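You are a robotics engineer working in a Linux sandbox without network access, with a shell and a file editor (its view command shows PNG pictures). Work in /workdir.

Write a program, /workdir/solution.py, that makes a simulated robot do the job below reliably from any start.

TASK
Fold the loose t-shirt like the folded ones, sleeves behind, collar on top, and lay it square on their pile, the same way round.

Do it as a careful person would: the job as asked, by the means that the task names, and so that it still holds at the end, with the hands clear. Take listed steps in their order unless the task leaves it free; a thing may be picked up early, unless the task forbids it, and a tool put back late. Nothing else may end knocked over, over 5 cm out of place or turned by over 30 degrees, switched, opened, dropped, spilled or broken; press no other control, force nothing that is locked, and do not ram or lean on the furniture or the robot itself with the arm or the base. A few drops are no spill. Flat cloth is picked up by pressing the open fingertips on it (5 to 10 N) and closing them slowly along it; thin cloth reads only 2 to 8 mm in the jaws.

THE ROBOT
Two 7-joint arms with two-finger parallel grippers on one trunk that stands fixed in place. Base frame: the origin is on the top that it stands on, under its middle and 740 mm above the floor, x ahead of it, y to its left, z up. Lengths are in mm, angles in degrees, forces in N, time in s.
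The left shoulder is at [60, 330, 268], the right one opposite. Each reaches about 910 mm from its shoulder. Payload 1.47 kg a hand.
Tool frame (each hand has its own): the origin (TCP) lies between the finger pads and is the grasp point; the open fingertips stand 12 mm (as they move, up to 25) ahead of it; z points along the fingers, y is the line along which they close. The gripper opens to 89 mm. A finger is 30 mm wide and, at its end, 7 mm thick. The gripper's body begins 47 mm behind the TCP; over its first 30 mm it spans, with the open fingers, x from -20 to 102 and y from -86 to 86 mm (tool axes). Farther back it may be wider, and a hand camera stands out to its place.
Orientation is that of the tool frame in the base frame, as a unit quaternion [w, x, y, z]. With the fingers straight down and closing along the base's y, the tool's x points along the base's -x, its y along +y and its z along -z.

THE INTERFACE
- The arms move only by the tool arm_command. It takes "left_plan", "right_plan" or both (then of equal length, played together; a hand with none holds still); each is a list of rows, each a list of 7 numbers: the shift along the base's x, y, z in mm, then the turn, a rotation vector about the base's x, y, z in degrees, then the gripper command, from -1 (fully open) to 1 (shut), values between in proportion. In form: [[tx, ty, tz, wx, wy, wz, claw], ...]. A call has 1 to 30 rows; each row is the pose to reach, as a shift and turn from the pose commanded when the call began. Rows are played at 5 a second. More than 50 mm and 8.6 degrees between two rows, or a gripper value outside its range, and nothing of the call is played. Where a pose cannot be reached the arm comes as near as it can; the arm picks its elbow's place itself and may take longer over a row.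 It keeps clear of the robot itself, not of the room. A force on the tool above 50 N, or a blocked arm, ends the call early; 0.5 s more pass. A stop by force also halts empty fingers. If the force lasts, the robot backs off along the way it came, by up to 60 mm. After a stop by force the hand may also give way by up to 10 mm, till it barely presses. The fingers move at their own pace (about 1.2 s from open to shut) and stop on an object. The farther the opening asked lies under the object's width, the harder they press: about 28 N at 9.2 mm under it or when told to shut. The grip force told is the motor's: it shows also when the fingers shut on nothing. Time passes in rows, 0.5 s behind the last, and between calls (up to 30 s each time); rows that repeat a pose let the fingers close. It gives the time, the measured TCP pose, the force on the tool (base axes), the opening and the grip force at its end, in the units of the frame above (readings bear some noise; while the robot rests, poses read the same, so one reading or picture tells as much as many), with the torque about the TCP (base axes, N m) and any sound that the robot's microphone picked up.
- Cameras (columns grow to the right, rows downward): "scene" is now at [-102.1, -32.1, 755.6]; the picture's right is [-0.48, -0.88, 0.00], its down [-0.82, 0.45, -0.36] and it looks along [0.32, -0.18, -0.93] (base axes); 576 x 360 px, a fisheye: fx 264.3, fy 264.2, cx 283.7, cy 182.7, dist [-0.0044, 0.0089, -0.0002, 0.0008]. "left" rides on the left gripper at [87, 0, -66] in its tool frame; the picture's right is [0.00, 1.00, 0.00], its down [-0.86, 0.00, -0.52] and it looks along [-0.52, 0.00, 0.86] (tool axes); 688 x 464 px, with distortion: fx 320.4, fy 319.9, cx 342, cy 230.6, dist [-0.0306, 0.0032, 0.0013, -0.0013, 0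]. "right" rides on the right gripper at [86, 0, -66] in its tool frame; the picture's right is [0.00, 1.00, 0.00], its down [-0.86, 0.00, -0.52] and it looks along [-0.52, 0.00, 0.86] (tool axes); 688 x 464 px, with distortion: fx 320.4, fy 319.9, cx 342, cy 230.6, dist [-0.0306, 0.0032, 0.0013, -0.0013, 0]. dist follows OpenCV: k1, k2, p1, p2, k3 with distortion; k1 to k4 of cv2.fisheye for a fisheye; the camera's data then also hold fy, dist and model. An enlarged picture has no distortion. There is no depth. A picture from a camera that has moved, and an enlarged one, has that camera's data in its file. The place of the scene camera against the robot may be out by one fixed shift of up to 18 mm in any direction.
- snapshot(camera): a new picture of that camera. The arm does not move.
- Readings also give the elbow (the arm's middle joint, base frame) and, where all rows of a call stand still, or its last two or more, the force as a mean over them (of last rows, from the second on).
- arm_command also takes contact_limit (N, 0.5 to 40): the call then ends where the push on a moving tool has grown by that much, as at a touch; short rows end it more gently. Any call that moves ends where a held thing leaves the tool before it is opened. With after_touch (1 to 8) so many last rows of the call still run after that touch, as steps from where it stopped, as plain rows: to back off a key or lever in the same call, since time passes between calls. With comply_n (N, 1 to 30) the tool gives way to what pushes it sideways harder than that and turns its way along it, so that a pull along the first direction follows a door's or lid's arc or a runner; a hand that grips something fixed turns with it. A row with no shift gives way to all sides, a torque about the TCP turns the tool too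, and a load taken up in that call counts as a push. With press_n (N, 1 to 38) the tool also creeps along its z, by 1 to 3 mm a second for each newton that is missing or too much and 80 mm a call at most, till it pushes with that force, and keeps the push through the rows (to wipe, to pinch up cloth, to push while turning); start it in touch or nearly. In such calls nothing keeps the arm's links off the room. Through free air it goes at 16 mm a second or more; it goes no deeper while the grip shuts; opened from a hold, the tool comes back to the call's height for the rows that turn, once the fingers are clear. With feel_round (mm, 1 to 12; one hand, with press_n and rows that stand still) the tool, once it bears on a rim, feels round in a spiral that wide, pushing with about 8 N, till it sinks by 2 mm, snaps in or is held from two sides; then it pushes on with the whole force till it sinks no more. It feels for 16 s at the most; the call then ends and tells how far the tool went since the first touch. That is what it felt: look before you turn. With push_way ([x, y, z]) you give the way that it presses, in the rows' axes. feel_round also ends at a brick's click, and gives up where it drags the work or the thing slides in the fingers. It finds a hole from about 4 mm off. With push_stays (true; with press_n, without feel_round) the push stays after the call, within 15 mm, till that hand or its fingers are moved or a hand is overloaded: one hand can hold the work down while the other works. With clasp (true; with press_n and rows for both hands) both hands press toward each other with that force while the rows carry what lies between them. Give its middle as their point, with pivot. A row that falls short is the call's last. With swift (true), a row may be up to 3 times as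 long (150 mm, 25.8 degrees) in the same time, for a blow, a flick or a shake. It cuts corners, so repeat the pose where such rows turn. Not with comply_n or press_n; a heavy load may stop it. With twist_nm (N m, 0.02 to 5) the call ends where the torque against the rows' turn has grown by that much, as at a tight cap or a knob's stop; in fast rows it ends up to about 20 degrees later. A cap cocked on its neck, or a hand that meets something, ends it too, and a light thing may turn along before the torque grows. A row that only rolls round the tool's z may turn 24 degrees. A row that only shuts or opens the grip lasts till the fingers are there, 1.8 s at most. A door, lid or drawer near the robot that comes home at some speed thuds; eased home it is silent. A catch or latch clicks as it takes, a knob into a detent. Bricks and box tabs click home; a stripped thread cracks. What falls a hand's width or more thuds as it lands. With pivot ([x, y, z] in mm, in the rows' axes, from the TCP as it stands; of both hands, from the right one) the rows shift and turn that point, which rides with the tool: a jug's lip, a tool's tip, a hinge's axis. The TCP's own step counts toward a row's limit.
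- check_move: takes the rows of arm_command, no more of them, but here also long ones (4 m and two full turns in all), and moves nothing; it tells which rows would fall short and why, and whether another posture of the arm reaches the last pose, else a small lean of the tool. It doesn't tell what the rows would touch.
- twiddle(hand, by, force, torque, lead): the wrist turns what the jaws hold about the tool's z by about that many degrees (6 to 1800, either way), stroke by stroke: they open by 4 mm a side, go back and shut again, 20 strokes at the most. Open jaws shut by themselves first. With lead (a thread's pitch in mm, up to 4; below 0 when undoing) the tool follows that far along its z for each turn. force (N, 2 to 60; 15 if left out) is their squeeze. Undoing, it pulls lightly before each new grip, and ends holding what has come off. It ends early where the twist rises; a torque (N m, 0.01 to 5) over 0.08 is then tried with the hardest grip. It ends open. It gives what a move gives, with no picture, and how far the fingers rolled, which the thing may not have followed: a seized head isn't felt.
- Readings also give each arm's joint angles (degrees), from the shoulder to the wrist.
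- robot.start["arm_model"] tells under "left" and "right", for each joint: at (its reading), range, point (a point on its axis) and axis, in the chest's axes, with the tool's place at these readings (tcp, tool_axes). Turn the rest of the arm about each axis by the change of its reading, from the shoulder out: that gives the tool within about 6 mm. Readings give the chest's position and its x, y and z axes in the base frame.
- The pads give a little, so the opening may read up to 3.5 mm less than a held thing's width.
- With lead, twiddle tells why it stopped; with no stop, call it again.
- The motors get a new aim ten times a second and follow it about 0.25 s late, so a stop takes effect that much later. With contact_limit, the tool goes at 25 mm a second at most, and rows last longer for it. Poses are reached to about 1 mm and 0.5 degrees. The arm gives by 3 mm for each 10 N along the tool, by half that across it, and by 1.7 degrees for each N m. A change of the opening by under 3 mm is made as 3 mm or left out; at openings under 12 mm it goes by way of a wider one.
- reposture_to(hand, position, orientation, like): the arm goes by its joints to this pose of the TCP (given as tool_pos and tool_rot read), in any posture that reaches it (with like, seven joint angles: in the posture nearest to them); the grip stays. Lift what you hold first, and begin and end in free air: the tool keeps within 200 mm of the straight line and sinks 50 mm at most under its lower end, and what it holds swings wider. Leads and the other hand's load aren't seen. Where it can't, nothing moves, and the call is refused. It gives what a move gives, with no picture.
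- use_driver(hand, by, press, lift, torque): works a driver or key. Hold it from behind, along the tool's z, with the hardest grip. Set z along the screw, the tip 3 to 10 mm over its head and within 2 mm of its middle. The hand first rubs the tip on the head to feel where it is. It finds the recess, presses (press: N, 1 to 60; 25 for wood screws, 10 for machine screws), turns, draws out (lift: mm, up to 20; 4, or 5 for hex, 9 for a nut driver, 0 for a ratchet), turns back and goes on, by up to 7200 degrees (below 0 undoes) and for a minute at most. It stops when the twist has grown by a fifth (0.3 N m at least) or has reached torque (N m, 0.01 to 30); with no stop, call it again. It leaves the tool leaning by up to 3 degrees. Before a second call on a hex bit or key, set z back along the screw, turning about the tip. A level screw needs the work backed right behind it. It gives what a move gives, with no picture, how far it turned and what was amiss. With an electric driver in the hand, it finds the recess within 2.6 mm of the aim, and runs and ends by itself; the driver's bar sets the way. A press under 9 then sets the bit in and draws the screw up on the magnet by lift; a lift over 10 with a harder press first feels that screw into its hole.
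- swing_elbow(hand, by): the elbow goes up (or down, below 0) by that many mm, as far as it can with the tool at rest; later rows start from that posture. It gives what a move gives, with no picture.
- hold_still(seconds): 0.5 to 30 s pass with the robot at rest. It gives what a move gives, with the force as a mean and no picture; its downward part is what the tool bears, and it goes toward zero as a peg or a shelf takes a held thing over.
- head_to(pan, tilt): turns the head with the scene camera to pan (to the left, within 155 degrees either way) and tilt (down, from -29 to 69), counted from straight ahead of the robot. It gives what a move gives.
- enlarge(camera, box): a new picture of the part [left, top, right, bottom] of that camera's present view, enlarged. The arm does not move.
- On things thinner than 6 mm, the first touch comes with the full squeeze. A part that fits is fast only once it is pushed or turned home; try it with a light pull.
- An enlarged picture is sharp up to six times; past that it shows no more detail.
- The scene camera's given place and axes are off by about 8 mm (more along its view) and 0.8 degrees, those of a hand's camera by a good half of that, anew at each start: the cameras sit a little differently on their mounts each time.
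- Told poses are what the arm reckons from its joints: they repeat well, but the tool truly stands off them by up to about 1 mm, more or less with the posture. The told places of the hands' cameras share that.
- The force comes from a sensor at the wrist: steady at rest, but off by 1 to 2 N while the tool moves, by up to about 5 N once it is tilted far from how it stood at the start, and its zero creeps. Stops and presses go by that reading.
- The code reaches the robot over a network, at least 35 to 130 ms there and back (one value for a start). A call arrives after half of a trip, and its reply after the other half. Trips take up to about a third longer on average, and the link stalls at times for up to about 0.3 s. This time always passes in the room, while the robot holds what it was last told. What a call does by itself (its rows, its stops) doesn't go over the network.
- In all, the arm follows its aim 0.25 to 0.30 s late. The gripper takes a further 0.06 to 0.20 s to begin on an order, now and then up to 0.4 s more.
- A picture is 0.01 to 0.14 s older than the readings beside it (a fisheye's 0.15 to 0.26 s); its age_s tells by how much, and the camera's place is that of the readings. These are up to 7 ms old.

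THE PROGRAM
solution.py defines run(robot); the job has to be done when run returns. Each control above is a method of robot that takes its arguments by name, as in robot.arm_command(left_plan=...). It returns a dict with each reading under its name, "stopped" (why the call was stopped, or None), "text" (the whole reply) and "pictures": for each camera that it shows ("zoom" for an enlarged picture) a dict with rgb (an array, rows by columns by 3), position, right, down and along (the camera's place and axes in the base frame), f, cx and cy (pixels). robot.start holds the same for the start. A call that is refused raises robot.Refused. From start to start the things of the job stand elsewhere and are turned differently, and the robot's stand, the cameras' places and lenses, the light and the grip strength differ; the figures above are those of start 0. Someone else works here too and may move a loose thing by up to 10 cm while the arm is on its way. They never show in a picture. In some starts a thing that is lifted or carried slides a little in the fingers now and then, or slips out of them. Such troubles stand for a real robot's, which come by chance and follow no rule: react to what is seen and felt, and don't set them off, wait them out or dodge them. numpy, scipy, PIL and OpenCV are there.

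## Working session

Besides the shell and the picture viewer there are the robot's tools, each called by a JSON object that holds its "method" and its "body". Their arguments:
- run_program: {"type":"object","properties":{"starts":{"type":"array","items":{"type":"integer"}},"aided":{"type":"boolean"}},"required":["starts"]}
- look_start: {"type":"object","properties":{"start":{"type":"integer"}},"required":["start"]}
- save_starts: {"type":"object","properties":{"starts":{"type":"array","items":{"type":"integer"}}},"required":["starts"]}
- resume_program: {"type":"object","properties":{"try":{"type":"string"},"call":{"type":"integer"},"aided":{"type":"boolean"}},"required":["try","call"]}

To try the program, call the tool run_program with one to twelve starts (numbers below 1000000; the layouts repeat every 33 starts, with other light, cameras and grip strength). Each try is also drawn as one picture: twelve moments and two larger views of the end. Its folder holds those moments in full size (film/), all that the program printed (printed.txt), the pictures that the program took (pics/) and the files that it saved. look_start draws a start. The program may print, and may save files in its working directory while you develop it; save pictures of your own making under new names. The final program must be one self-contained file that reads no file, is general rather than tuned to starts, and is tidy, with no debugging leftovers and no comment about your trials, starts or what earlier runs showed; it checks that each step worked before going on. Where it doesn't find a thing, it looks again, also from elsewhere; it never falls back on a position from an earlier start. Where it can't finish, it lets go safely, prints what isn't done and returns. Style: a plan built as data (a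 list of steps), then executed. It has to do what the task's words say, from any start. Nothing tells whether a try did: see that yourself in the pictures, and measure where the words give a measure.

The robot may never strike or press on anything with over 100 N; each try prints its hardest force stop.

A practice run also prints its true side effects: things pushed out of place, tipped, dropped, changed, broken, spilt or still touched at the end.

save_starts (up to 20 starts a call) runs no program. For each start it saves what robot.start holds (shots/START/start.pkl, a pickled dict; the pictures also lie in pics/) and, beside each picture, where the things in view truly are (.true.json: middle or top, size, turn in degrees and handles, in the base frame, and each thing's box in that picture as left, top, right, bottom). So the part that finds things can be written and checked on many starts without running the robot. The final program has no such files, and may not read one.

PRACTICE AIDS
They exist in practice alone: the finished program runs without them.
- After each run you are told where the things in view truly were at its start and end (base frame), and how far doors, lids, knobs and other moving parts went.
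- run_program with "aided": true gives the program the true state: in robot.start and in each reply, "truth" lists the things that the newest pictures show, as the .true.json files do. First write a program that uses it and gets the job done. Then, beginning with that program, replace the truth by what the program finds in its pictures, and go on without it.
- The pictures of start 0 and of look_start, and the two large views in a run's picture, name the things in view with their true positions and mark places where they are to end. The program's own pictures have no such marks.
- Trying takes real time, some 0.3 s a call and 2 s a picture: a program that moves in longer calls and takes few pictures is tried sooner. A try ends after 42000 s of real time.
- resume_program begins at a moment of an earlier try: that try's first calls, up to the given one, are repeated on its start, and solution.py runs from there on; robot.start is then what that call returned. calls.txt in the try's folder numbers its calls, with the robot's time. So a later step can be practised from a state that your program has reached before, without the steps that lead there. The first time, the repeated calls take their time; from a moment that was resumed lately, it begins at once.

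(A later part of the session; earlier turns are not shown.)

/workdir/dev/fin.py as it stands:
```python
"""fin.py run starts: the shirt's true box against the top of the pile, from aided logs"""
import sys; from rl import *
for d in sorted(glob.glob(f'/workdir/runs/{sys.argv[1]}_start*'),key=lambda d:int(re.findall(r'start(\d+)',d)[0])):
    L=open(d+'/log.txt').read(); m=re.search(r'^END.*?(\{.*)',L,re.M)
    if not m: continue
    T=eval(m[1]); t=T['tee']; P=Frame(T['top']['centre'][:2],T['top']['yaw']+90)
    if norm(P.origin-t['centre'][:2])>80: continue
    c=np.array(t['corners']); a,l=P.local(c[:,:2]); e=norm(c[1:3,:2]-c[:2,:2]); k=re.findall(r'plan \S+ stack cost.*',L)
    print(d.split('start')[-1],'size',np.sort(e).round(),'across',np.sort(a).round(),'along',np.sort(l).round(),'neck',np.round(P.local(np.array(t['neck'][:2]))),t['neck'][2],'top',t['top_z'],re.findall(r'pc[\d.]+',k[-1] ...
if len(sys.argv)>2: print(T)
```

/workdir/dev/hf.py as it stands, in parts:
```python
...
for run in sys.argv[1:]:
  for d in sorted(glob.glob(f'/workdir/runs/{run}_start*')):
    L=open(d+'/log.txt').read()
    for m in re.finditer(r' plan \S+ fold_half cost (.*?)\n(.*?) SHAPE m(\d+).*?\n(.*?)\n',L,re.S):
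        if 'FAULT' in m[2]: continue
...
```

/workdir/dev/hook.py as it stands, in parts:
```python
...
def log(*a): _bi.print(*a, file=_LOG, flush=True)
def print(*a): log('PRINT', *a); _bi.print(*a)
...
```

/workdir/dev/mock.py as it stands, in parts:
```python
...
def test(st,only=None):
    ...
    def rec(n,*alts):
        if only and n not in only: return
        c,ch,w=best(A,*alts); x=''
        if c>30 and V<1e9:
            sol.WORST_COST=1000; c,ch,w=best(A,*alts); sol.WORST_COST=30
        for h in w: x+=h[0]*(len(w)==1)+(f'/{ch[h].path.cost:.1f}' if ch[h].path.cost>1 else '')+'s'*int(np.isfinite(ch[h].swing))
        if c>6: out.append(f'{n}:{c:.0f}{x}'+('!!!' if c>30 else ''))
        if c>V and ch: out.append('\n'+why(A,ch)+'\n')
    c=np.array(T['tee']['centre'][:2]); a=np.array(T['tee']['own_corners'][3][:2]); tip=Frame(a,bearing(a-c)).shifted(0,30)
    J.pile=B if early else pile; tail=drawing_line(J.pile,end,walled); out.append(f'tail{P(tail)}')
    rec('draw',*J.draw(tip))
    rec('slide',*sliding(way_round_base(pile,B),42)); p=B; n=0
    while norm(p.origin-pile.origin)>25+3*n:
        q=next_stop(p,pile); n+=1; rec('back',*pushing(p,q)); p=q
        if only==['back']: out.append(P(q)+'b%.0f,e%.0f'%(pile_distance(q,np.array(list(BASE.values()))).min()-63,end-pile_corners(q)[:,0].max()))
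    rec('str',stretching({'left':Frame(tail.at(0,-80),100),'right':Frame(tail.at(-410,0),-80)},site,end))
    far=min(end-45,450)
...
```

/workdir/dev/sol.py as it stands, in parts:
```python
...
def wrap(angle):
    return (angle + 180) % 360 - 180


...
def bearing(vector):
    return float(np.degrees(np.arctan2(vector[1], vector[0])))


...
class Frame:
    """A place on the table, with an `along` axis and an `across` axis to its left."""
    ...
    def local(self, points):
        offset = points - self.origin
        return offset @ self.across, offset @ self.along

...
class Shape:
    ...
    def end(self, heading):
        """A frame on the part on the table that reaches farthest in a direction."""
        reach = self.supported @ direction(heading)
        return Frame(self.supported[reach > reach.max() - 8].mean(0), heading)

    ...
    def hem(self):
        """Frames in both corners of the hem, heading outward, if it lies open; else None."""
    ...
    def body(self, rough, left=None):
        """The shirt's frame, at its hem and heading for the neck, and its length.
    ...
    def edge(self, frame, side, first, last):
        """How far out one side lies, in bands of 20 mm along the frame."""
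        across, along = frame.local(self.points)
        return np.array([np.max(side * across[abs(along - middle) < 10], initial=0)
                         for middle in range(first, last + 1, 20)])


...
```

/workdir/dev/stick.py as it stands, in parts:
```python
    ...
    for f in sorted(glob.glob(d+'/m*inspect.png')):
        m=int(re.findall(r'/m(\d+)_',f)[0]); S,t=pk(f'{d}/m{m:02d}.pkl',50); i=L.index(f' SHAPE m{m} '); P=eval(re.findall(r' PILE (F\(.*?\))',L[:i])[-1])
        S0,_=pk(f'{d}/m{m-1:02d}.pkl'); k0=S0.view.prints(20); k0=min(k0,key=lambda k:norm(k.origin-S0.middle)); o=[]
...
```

```bash
cd /workdir/dev; python3 fin.py 026; for s in 199 202 213 222 224 225 226 229 230 207 203; do echo $s $(grep NEAT ../runs/026_start$s/log.txt | tail -2 | tr -d '\n'); done; python3 zoom.py 026 0.9 199:-1 202:-1 213:-1 222:-1 / 224:-1 225:-1 226:-1 229:-1 / 230:-1 207:-1 203:-1
```

```text
199 size [186. 227.] across [-94. -87.  85.  92.] along [-116. -112.  108.  115.] neck [  2. 117.] 40.0 top 77.0 ['pc0.8', 'pc3.3']
202 size [184. 227.] across [-81. -78.  85. 103.] along [-117. -112.  108.  110.] neck [ 17. 114.] 41.0 top 79.0 ['pc0.8', 'pc2.5']
203 size [182. 233.] across [-95. -90.  82.  86.] along [-124. -116.  109.  117.] neck [ -1. 118.] 40.0 top 76.0 ['pc1.2', 'pc3.0']
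207 size [214. 234.] across [-112.  -91.   88.  102.] along [-118. -104.  115.  118.] neck [ 27. 121.] 23.0 top 78.0 ['pc0.4', 'pc2.2']
213 size [168. 233.] across [-91. -90.  76.  91.] along [-116. -107.  111.  118.] neck [ -9. 119.] 39.0 top 76.0 ['pc1.6', 'pc3.3']
222 size [174. 220.] across [-75. -71.  87. 102.] along [-117. -115.  102.  116.] neck [  7. 116.] 41.0 top 82.0 ['pc0.4', 'pc3.0']
224 size [177. 239.] across [-83. -72.  92. 105.] along [-102.  -99.  124.  136.] neck [ 19. 122.] 26.0 top 75.0 ['pc0.8', 'pc2.5']
225 size [175. 219.] across [-85. -79.  87.  96.] along [-111. -105.  110.  114.] neck [  4. 116.] 40.0 top 78.0 ['pc1.6', 'pc3.3']
226 size [187. 213.] across [-100.  -78.  104.  110.] along [-109. -106.  107.  112.] neck [ -5. 122.] 36.0 top 79.0 ['pc0.4', 'pc1.8']
229 size [197. 214.] across [-91. -75.  99. 106.] along [-113. -111.  103.  115.] neck [  6. 116.] 39.0 top 75.0 ['pc0.4', 'pc2.9']
230 size [183. 238.] across [-86. -82.  92. 100.] along [-117. -117.  103.  121.] neck [  9. 119.] 36.0 top 78.0 ['pc1.2', 'pc1.2']
199 NEAT True [-12.9 -1.1 5.3 -11.2 -2. ] 1 NEAT True [14.1 10.2 4.8 5.7 1.1 2.2] 1
202 NEAT True [-4.8 -2.7 -0.7 -2.7 -5. ] 1 NEAT True [12.2 6.5 9.6 -0.8 4.3 1.8] 1
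213 NEAT True [ -2. -5.2 -8.8 -12.3 -1. ] 1 NEAT True [ 12.3 5.3 -11.1 7.7 0.8 2. ] 1
222 NEAT True [-17. 1.9 -0.3 -5.7 2. ] 1 NEAT True [10.3 3.4 7.7 3.5 3.1 2.1] 1
224 NEAT True [-10. -17.8 -1.2 -14.3 0. ] 1 NEAT True [17.2 4.3 5.9 11.2 4.6 1.8] 1
225 NEAT True [-11.3 -7.7 -1.2 -4.9 3. ] 1 NEAT True [9.9 3.9 1. 2.3 2.5 2.2] 1
226 NEAT True [ 8.3 -0.8 3.5 3.2 -9. ] 1.08 NEAT True [21.2 6.4 10.2 -6.8 -2.6 3.1] 1.08
229 NEAT True [-8.7 -0.7 -0.7 -6. -2. ] 1 NEAT True [11.2 6.8 4. 4.6 2.7 2.4] 1
230 NEAT True [-8.1 6.6 -7.4 -1.1 4. ] 1 NEAT True [15.8 7. -5.3 3.7 5.2 2.4] 1
207 NEAT True [-7.5 4.9 -0.1 -1.4 6. ] 1.08 NEAT True [23.2 8.2 9.8 9. 6.8 2.1] 1.08
203 NEAT True [-14.9 9.1 -6.9 5.4 2. ] 1.08 NEAT True [17.7 5.2 -9.5 -9. 5.2 2.2] 1.08
```

View /workdir/view/a.png

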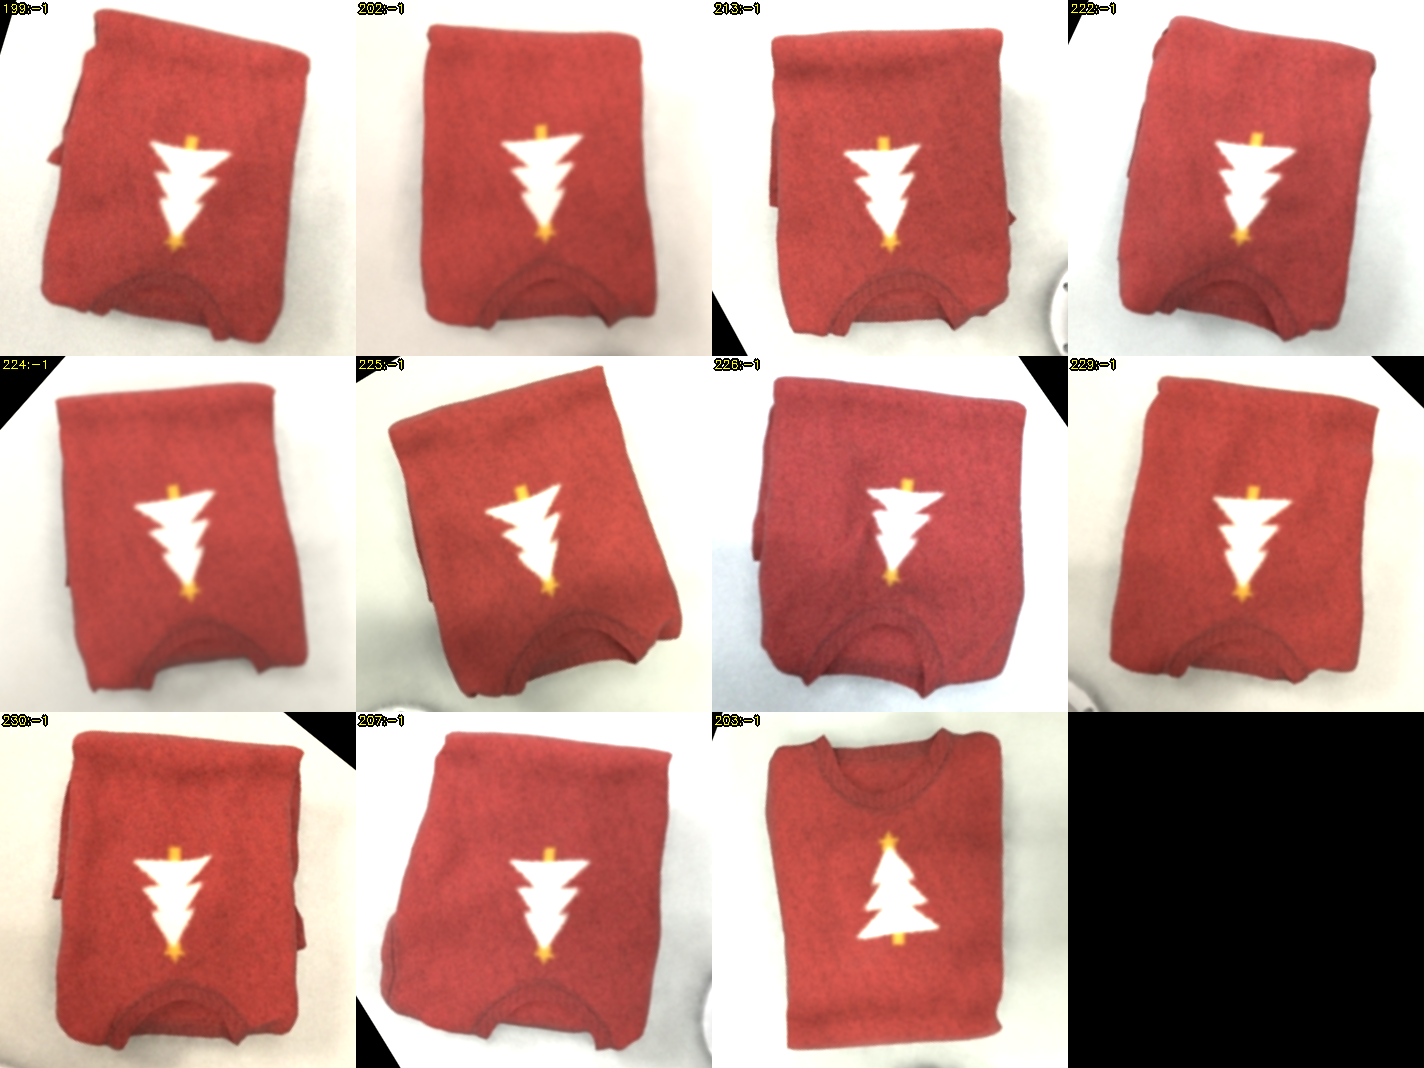

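```bash
cd /workdir/dev; grep -h "NEAT False" ../runs/026_start{226,228}/log.txt; python3 seq.py 026 180 10 226:4:25 228:8
```

```text
 NEAT False [ 31.8 -19.8 -14.2 -10.5   0. ] 1.08
 NEAT False [ 45.2   7.8 -40.4  39.3   4.    4.1] 1.08
```

View /workdir/view/a.png

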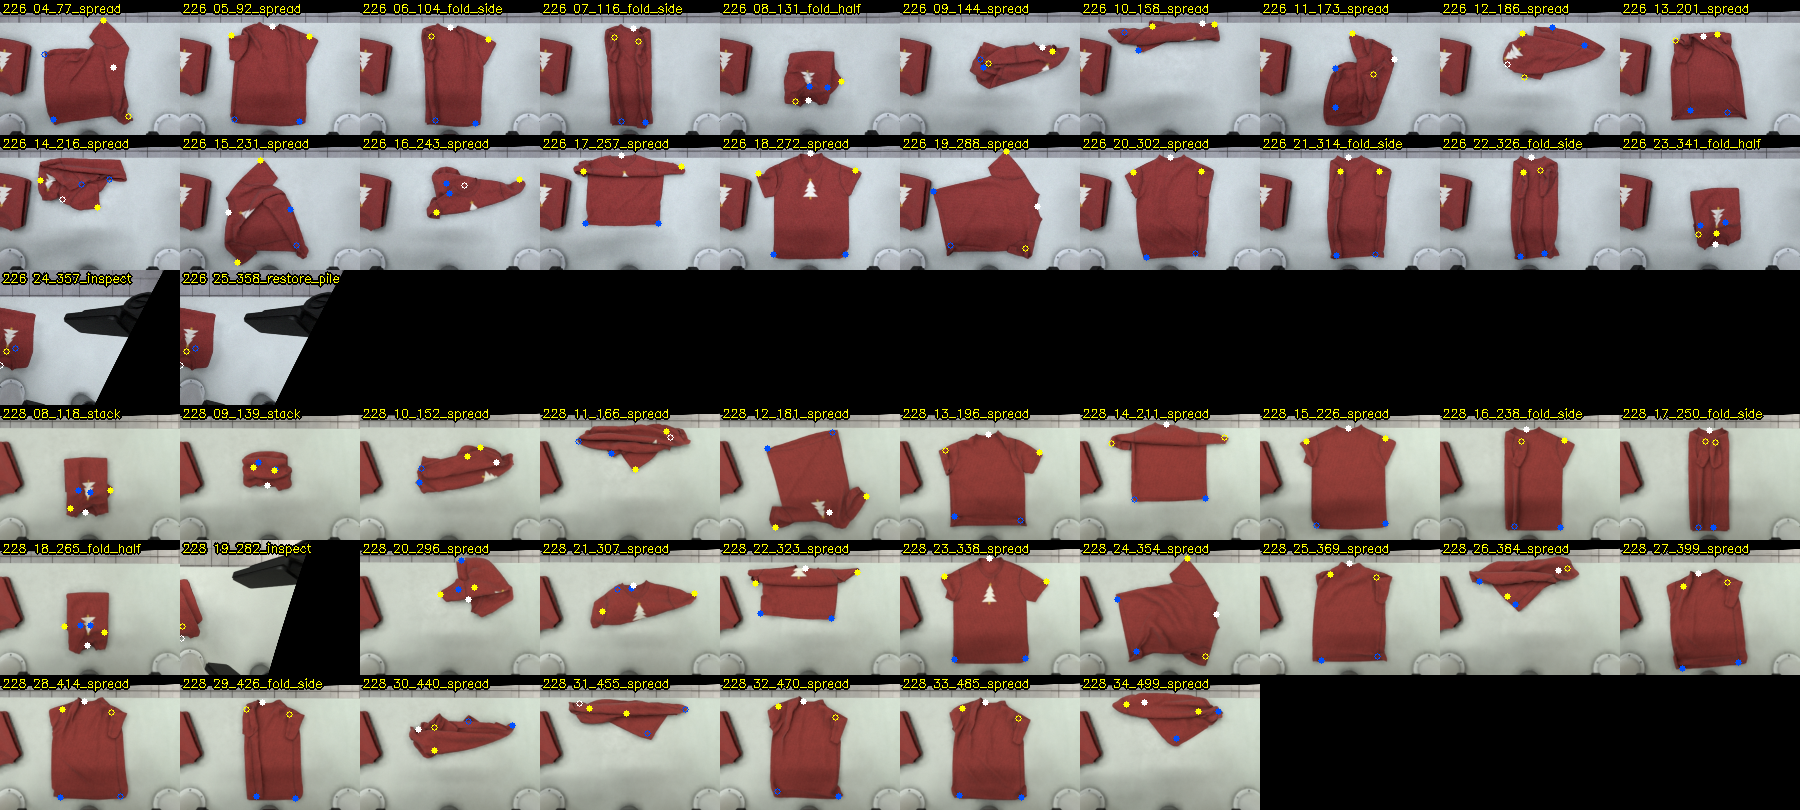

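```bash
cd /workdir/dev; cat > lays.py <<'E'
import sys; from rl import *
R=[]
for run in sys.argv[1:]:
  for d in sorted(glob.glob(f'/workdir/runs/{run}_start*')):
    L=open(d+'/log.txt').read()
    for x in re.finditer('STEP fold the left',L):
        m=int(re.findall(r' SHAPE m(\d+)',L[:x.start()])[-1]); S,t=pk(f'{d}/m{m:02d}.pkl'); B,l=S.body(Frame((80,0),0)); h=S.hem()
        if not h: continue
        rest=L[x.end():].split('STEP spread')[0]; N=re.findall(r'NEAT (\w)\w+ \[(.*?)\]',rest); fmt=lambda n:n[0]+str([round(float(v)) for v in n[1].split()]).replace(' ','')
        a,b=B.local(S.points); sl=[S.edge(B,s,300,400).max() for s in (1,-1)]; ha,hb=B.local(np.array(t['own_corners'])[:2,:2])
        R.append((len(S.points)*4//1000,d[15:].replace('start','')+f':{m}','len %.0f slv %.0f %.0f skew %.0f'%(l,*sl,wrap(2*(bearing(h[0].origin-h[1].origin)-B.heading-90))/2),'twist %.0f'%ha.mean(),fmt(N[0]) if N else 'FAULT' if 'FAULT' in rest else 'UNDONE',fmt(N[-1]) if N and len(N[-1][1].split())==6 and 'FAULT' not in rest else ''))
for r in sorted(R): print(*r)
E
python3 lays.py 023 026
```

```text
123 26_228:28 len 426 slv 171 153 skew -1 twist -9 UNDONE 
125 26_226:20 len 430 slv 197 175 skew 3 twist 6 T[8,-1,4,3,-9] T[21,6,10,-7,-3,3]
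130 26_226:5 len 428 slv 172 202 skew -1 twist 4 F[32,-20,-14,-10,0] 
131 23_179:10 len 433 slv 201 204 skew 1 twist 9 T[-10,4,-4,-5,2] T[15,6,-2,2,4,2]
132 23_167:8 len 435 slv 206 195 skew -6 twist -5 F[13,-12,15,-27,5] 
132 23_179:4 len 431 slv 211 194 skew -0 twist 11 FAULT 
133 26_207:17 len 435 slv 169 203 skew -3 twist -9 T[-8,5,0,-1,6] T[23,8,10,9,7,2]
135 23_174:7 len 428 slv 199 204 skew -0 twist -3 T[-3,-4,1,6,-3] 
135 23_175:18 len 427 slv 213 192 skew 1 twist -3 T[7,6,-6,9,3] T[20,5,-5,-14,5,2]
135 23_187:6 len 423 slv 192 226 skew -5 twist -2 T[-9,0,4,9,-3] 
135 26_228:15 len 437 slv 206 196 skew 2 twist -11 T[-18,5,2,-6,-1] 
135 26_229:4 len 422 slv 211 225 skew -4 twist -8 T[-9,-1,-1,-6,-2] T[11,7,4,5,3,2]
136 23_170:4 len 429 slv 189 219 skew -2 twist -2 T[-13,3,2,6,0] 
136 26_199:4 len 435 slv 207 217 skew -3 twist -4 T[-13,-1,5,-11,-2] T[14,10,5,6,1,2]
136 26_203:4 len 427 slv 191 208 skew -4 twist -1 T[-10,-10,-4,-2,4] 
136 26_207:5 len 435 slv 205 191 skew -1 twist 6 T[-13,-1,-1,2,0] 
136 26_222:4 len 433 slv 223 201 skew -0 twist 4 T[-17,2,0,-6,2] T[10,3,8,4,3,2]
136 26_228:4 len 434 slv 192 240 skew -5 twist -8 T[-10,1,6,-12,-3] 
137 23_177:18 len 435 slv 216 197 skew 2 twist -1 F[-4,6,-20,-4,0] 
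137 23_181:12 len 440 slv 191 207 skew -0 twist -2 F[0,0,15,6,-1] 
137 23_184:15 len 434 slv 208 205 skew -5 twist -13 T[-4,0,-8,5,-2] T[18,9,-4,-11,2,2]
137 26_213:4 len 434 slv 214 212 skew -0 twist -4 T[-2,-6,-9,-12,-1] T[12,5,-11,8,1,2]
138 23_177:4 len 441 slv 212 210 skew -3 twist -7 T[-7,2,3,-4,0] 
138 23_182:19 len 440 slv 204 212 skew 0 twist -2 F[-11,-11,7,-22,-1] 
138 23_184:4 len 431 slv 204 240 skew -1 twist 4 T[-2,0,-7,-7,-1] 
138 26_224:4 len 431 slv 200 220 skew 1 twist -5 T[-10,-18,-1,-14,0] T[17,4,6,11,5,2]
138 26_230:4 len 430 slv 213 234 skew 0 twist -6 T[-8,7,-7,-1,4] T[16,7,-5,4,5,2]
139 23_176:20 len 440 slv 205 215 skew -3 twist -9 T[-12,-1,1,-8,1] T[13,5,0,5,2,2]
139 23_182:4 len 436 slv 214 228 skew -0 twist 1 T[-9,-1,0,-4,4] 
139 23_185:4 len 430 slv 214 234 skew -0 twist -0 T[-4,1,1,-4,-1] 
139 26_202:4 len 428 slv 208 242 skew -2 twist -1 T[-5,-2,0,-3,-5] T[12,6,10,-1,4,2]
139 26_203:20 len 437 slv 212 196 skew 1 twist -1 T[-15,9,-7,4,3] T[18,5,-10,-9,5,2]
140 23_185:21 len 440 slv 209 221 skew 1 twist -4 T[-11,4,4,-1,3] T[12,5,8,2,5,2]
140 23_187:25 len 431 slv 201 203 skew 1 twist -10 T[-8,0,0,6,-2] T[18,9,0,-7,2,2]
140 26_225:4 len 441 slv 205 211 skew -1 twist 2 T[-11,-8,-1,-5,3] T[10,4,1,2,2,2]
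141 23_181:21 len 437 slv 210 213 skew 3 twist -4 T[-10,5,3,0,2] T[13,8,4,1,2,2]
143 23_167:18 len 442 slv 213 221 skew -3 twist -4 T[-6,-1,-1,-8,-2] T[13,5,2,3,4,3]
144 23_181:4 len 443 slv 216 245 skew -0 twist -3 FAULT 
```

```bash
cd /workdir; ls; ls src dev; wc -l src/*; cat dev/build.sh
```

```text
__pycache__
dev
pics
runs
shots
solution.py
src
start0
view
dev:
all.sh
base0.py
base1.py
build.sh
dbg.py
ev.py
exp6.py
exp7.py
exp8.py
fin.py
geo.py
grid.py
h_drag.py
h_fault.py
h_lay.py
h_see.py
h_t.py
h_var.py
h_which.py
half.py
hems.py
hf.py
hook.py
iktest.py
insp.py
its.txt
lay.py
lays.py
m1.txt
m2.txt
maps.py
mock.py
mont.py
mont0.py
mont1.py
nth.sh
pkt.py
pre1.py
pre2.py
rl.py
scan.py
seq.py
shear.py
sidef.py
sides.py
slv.py
sol.py
src018
src020
src021
src022
src023
stick.py
sub.py
t.py
top.py
tops.py
which.py
why.py
zoom.py

src:
a_head.py
b_arms.py
c_eye.py
d_moves.py
e_job.py
tune.py
  201 src/a_head.py
  393 src/b_arms.py
  217 src/c_eye.py
  232 src/d_moves.py
  342 src/e_job.py
    1 src/tune.py
 1386 total
#!/bin/bash
# build.sh [hook file] : writes solution.py, and dev/sol.py without hooks
cd /workdir/src; cat a_head.py tune.py b_arms.py c_eye.py d_moves.py e_job.py > ../dev/sol.py; cp ../dev/sol.py ../solution.py
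for f in "$@"; do cat ../dev/$f >> ../solution.py; done; python3 -m py_compile ../solution.py
```

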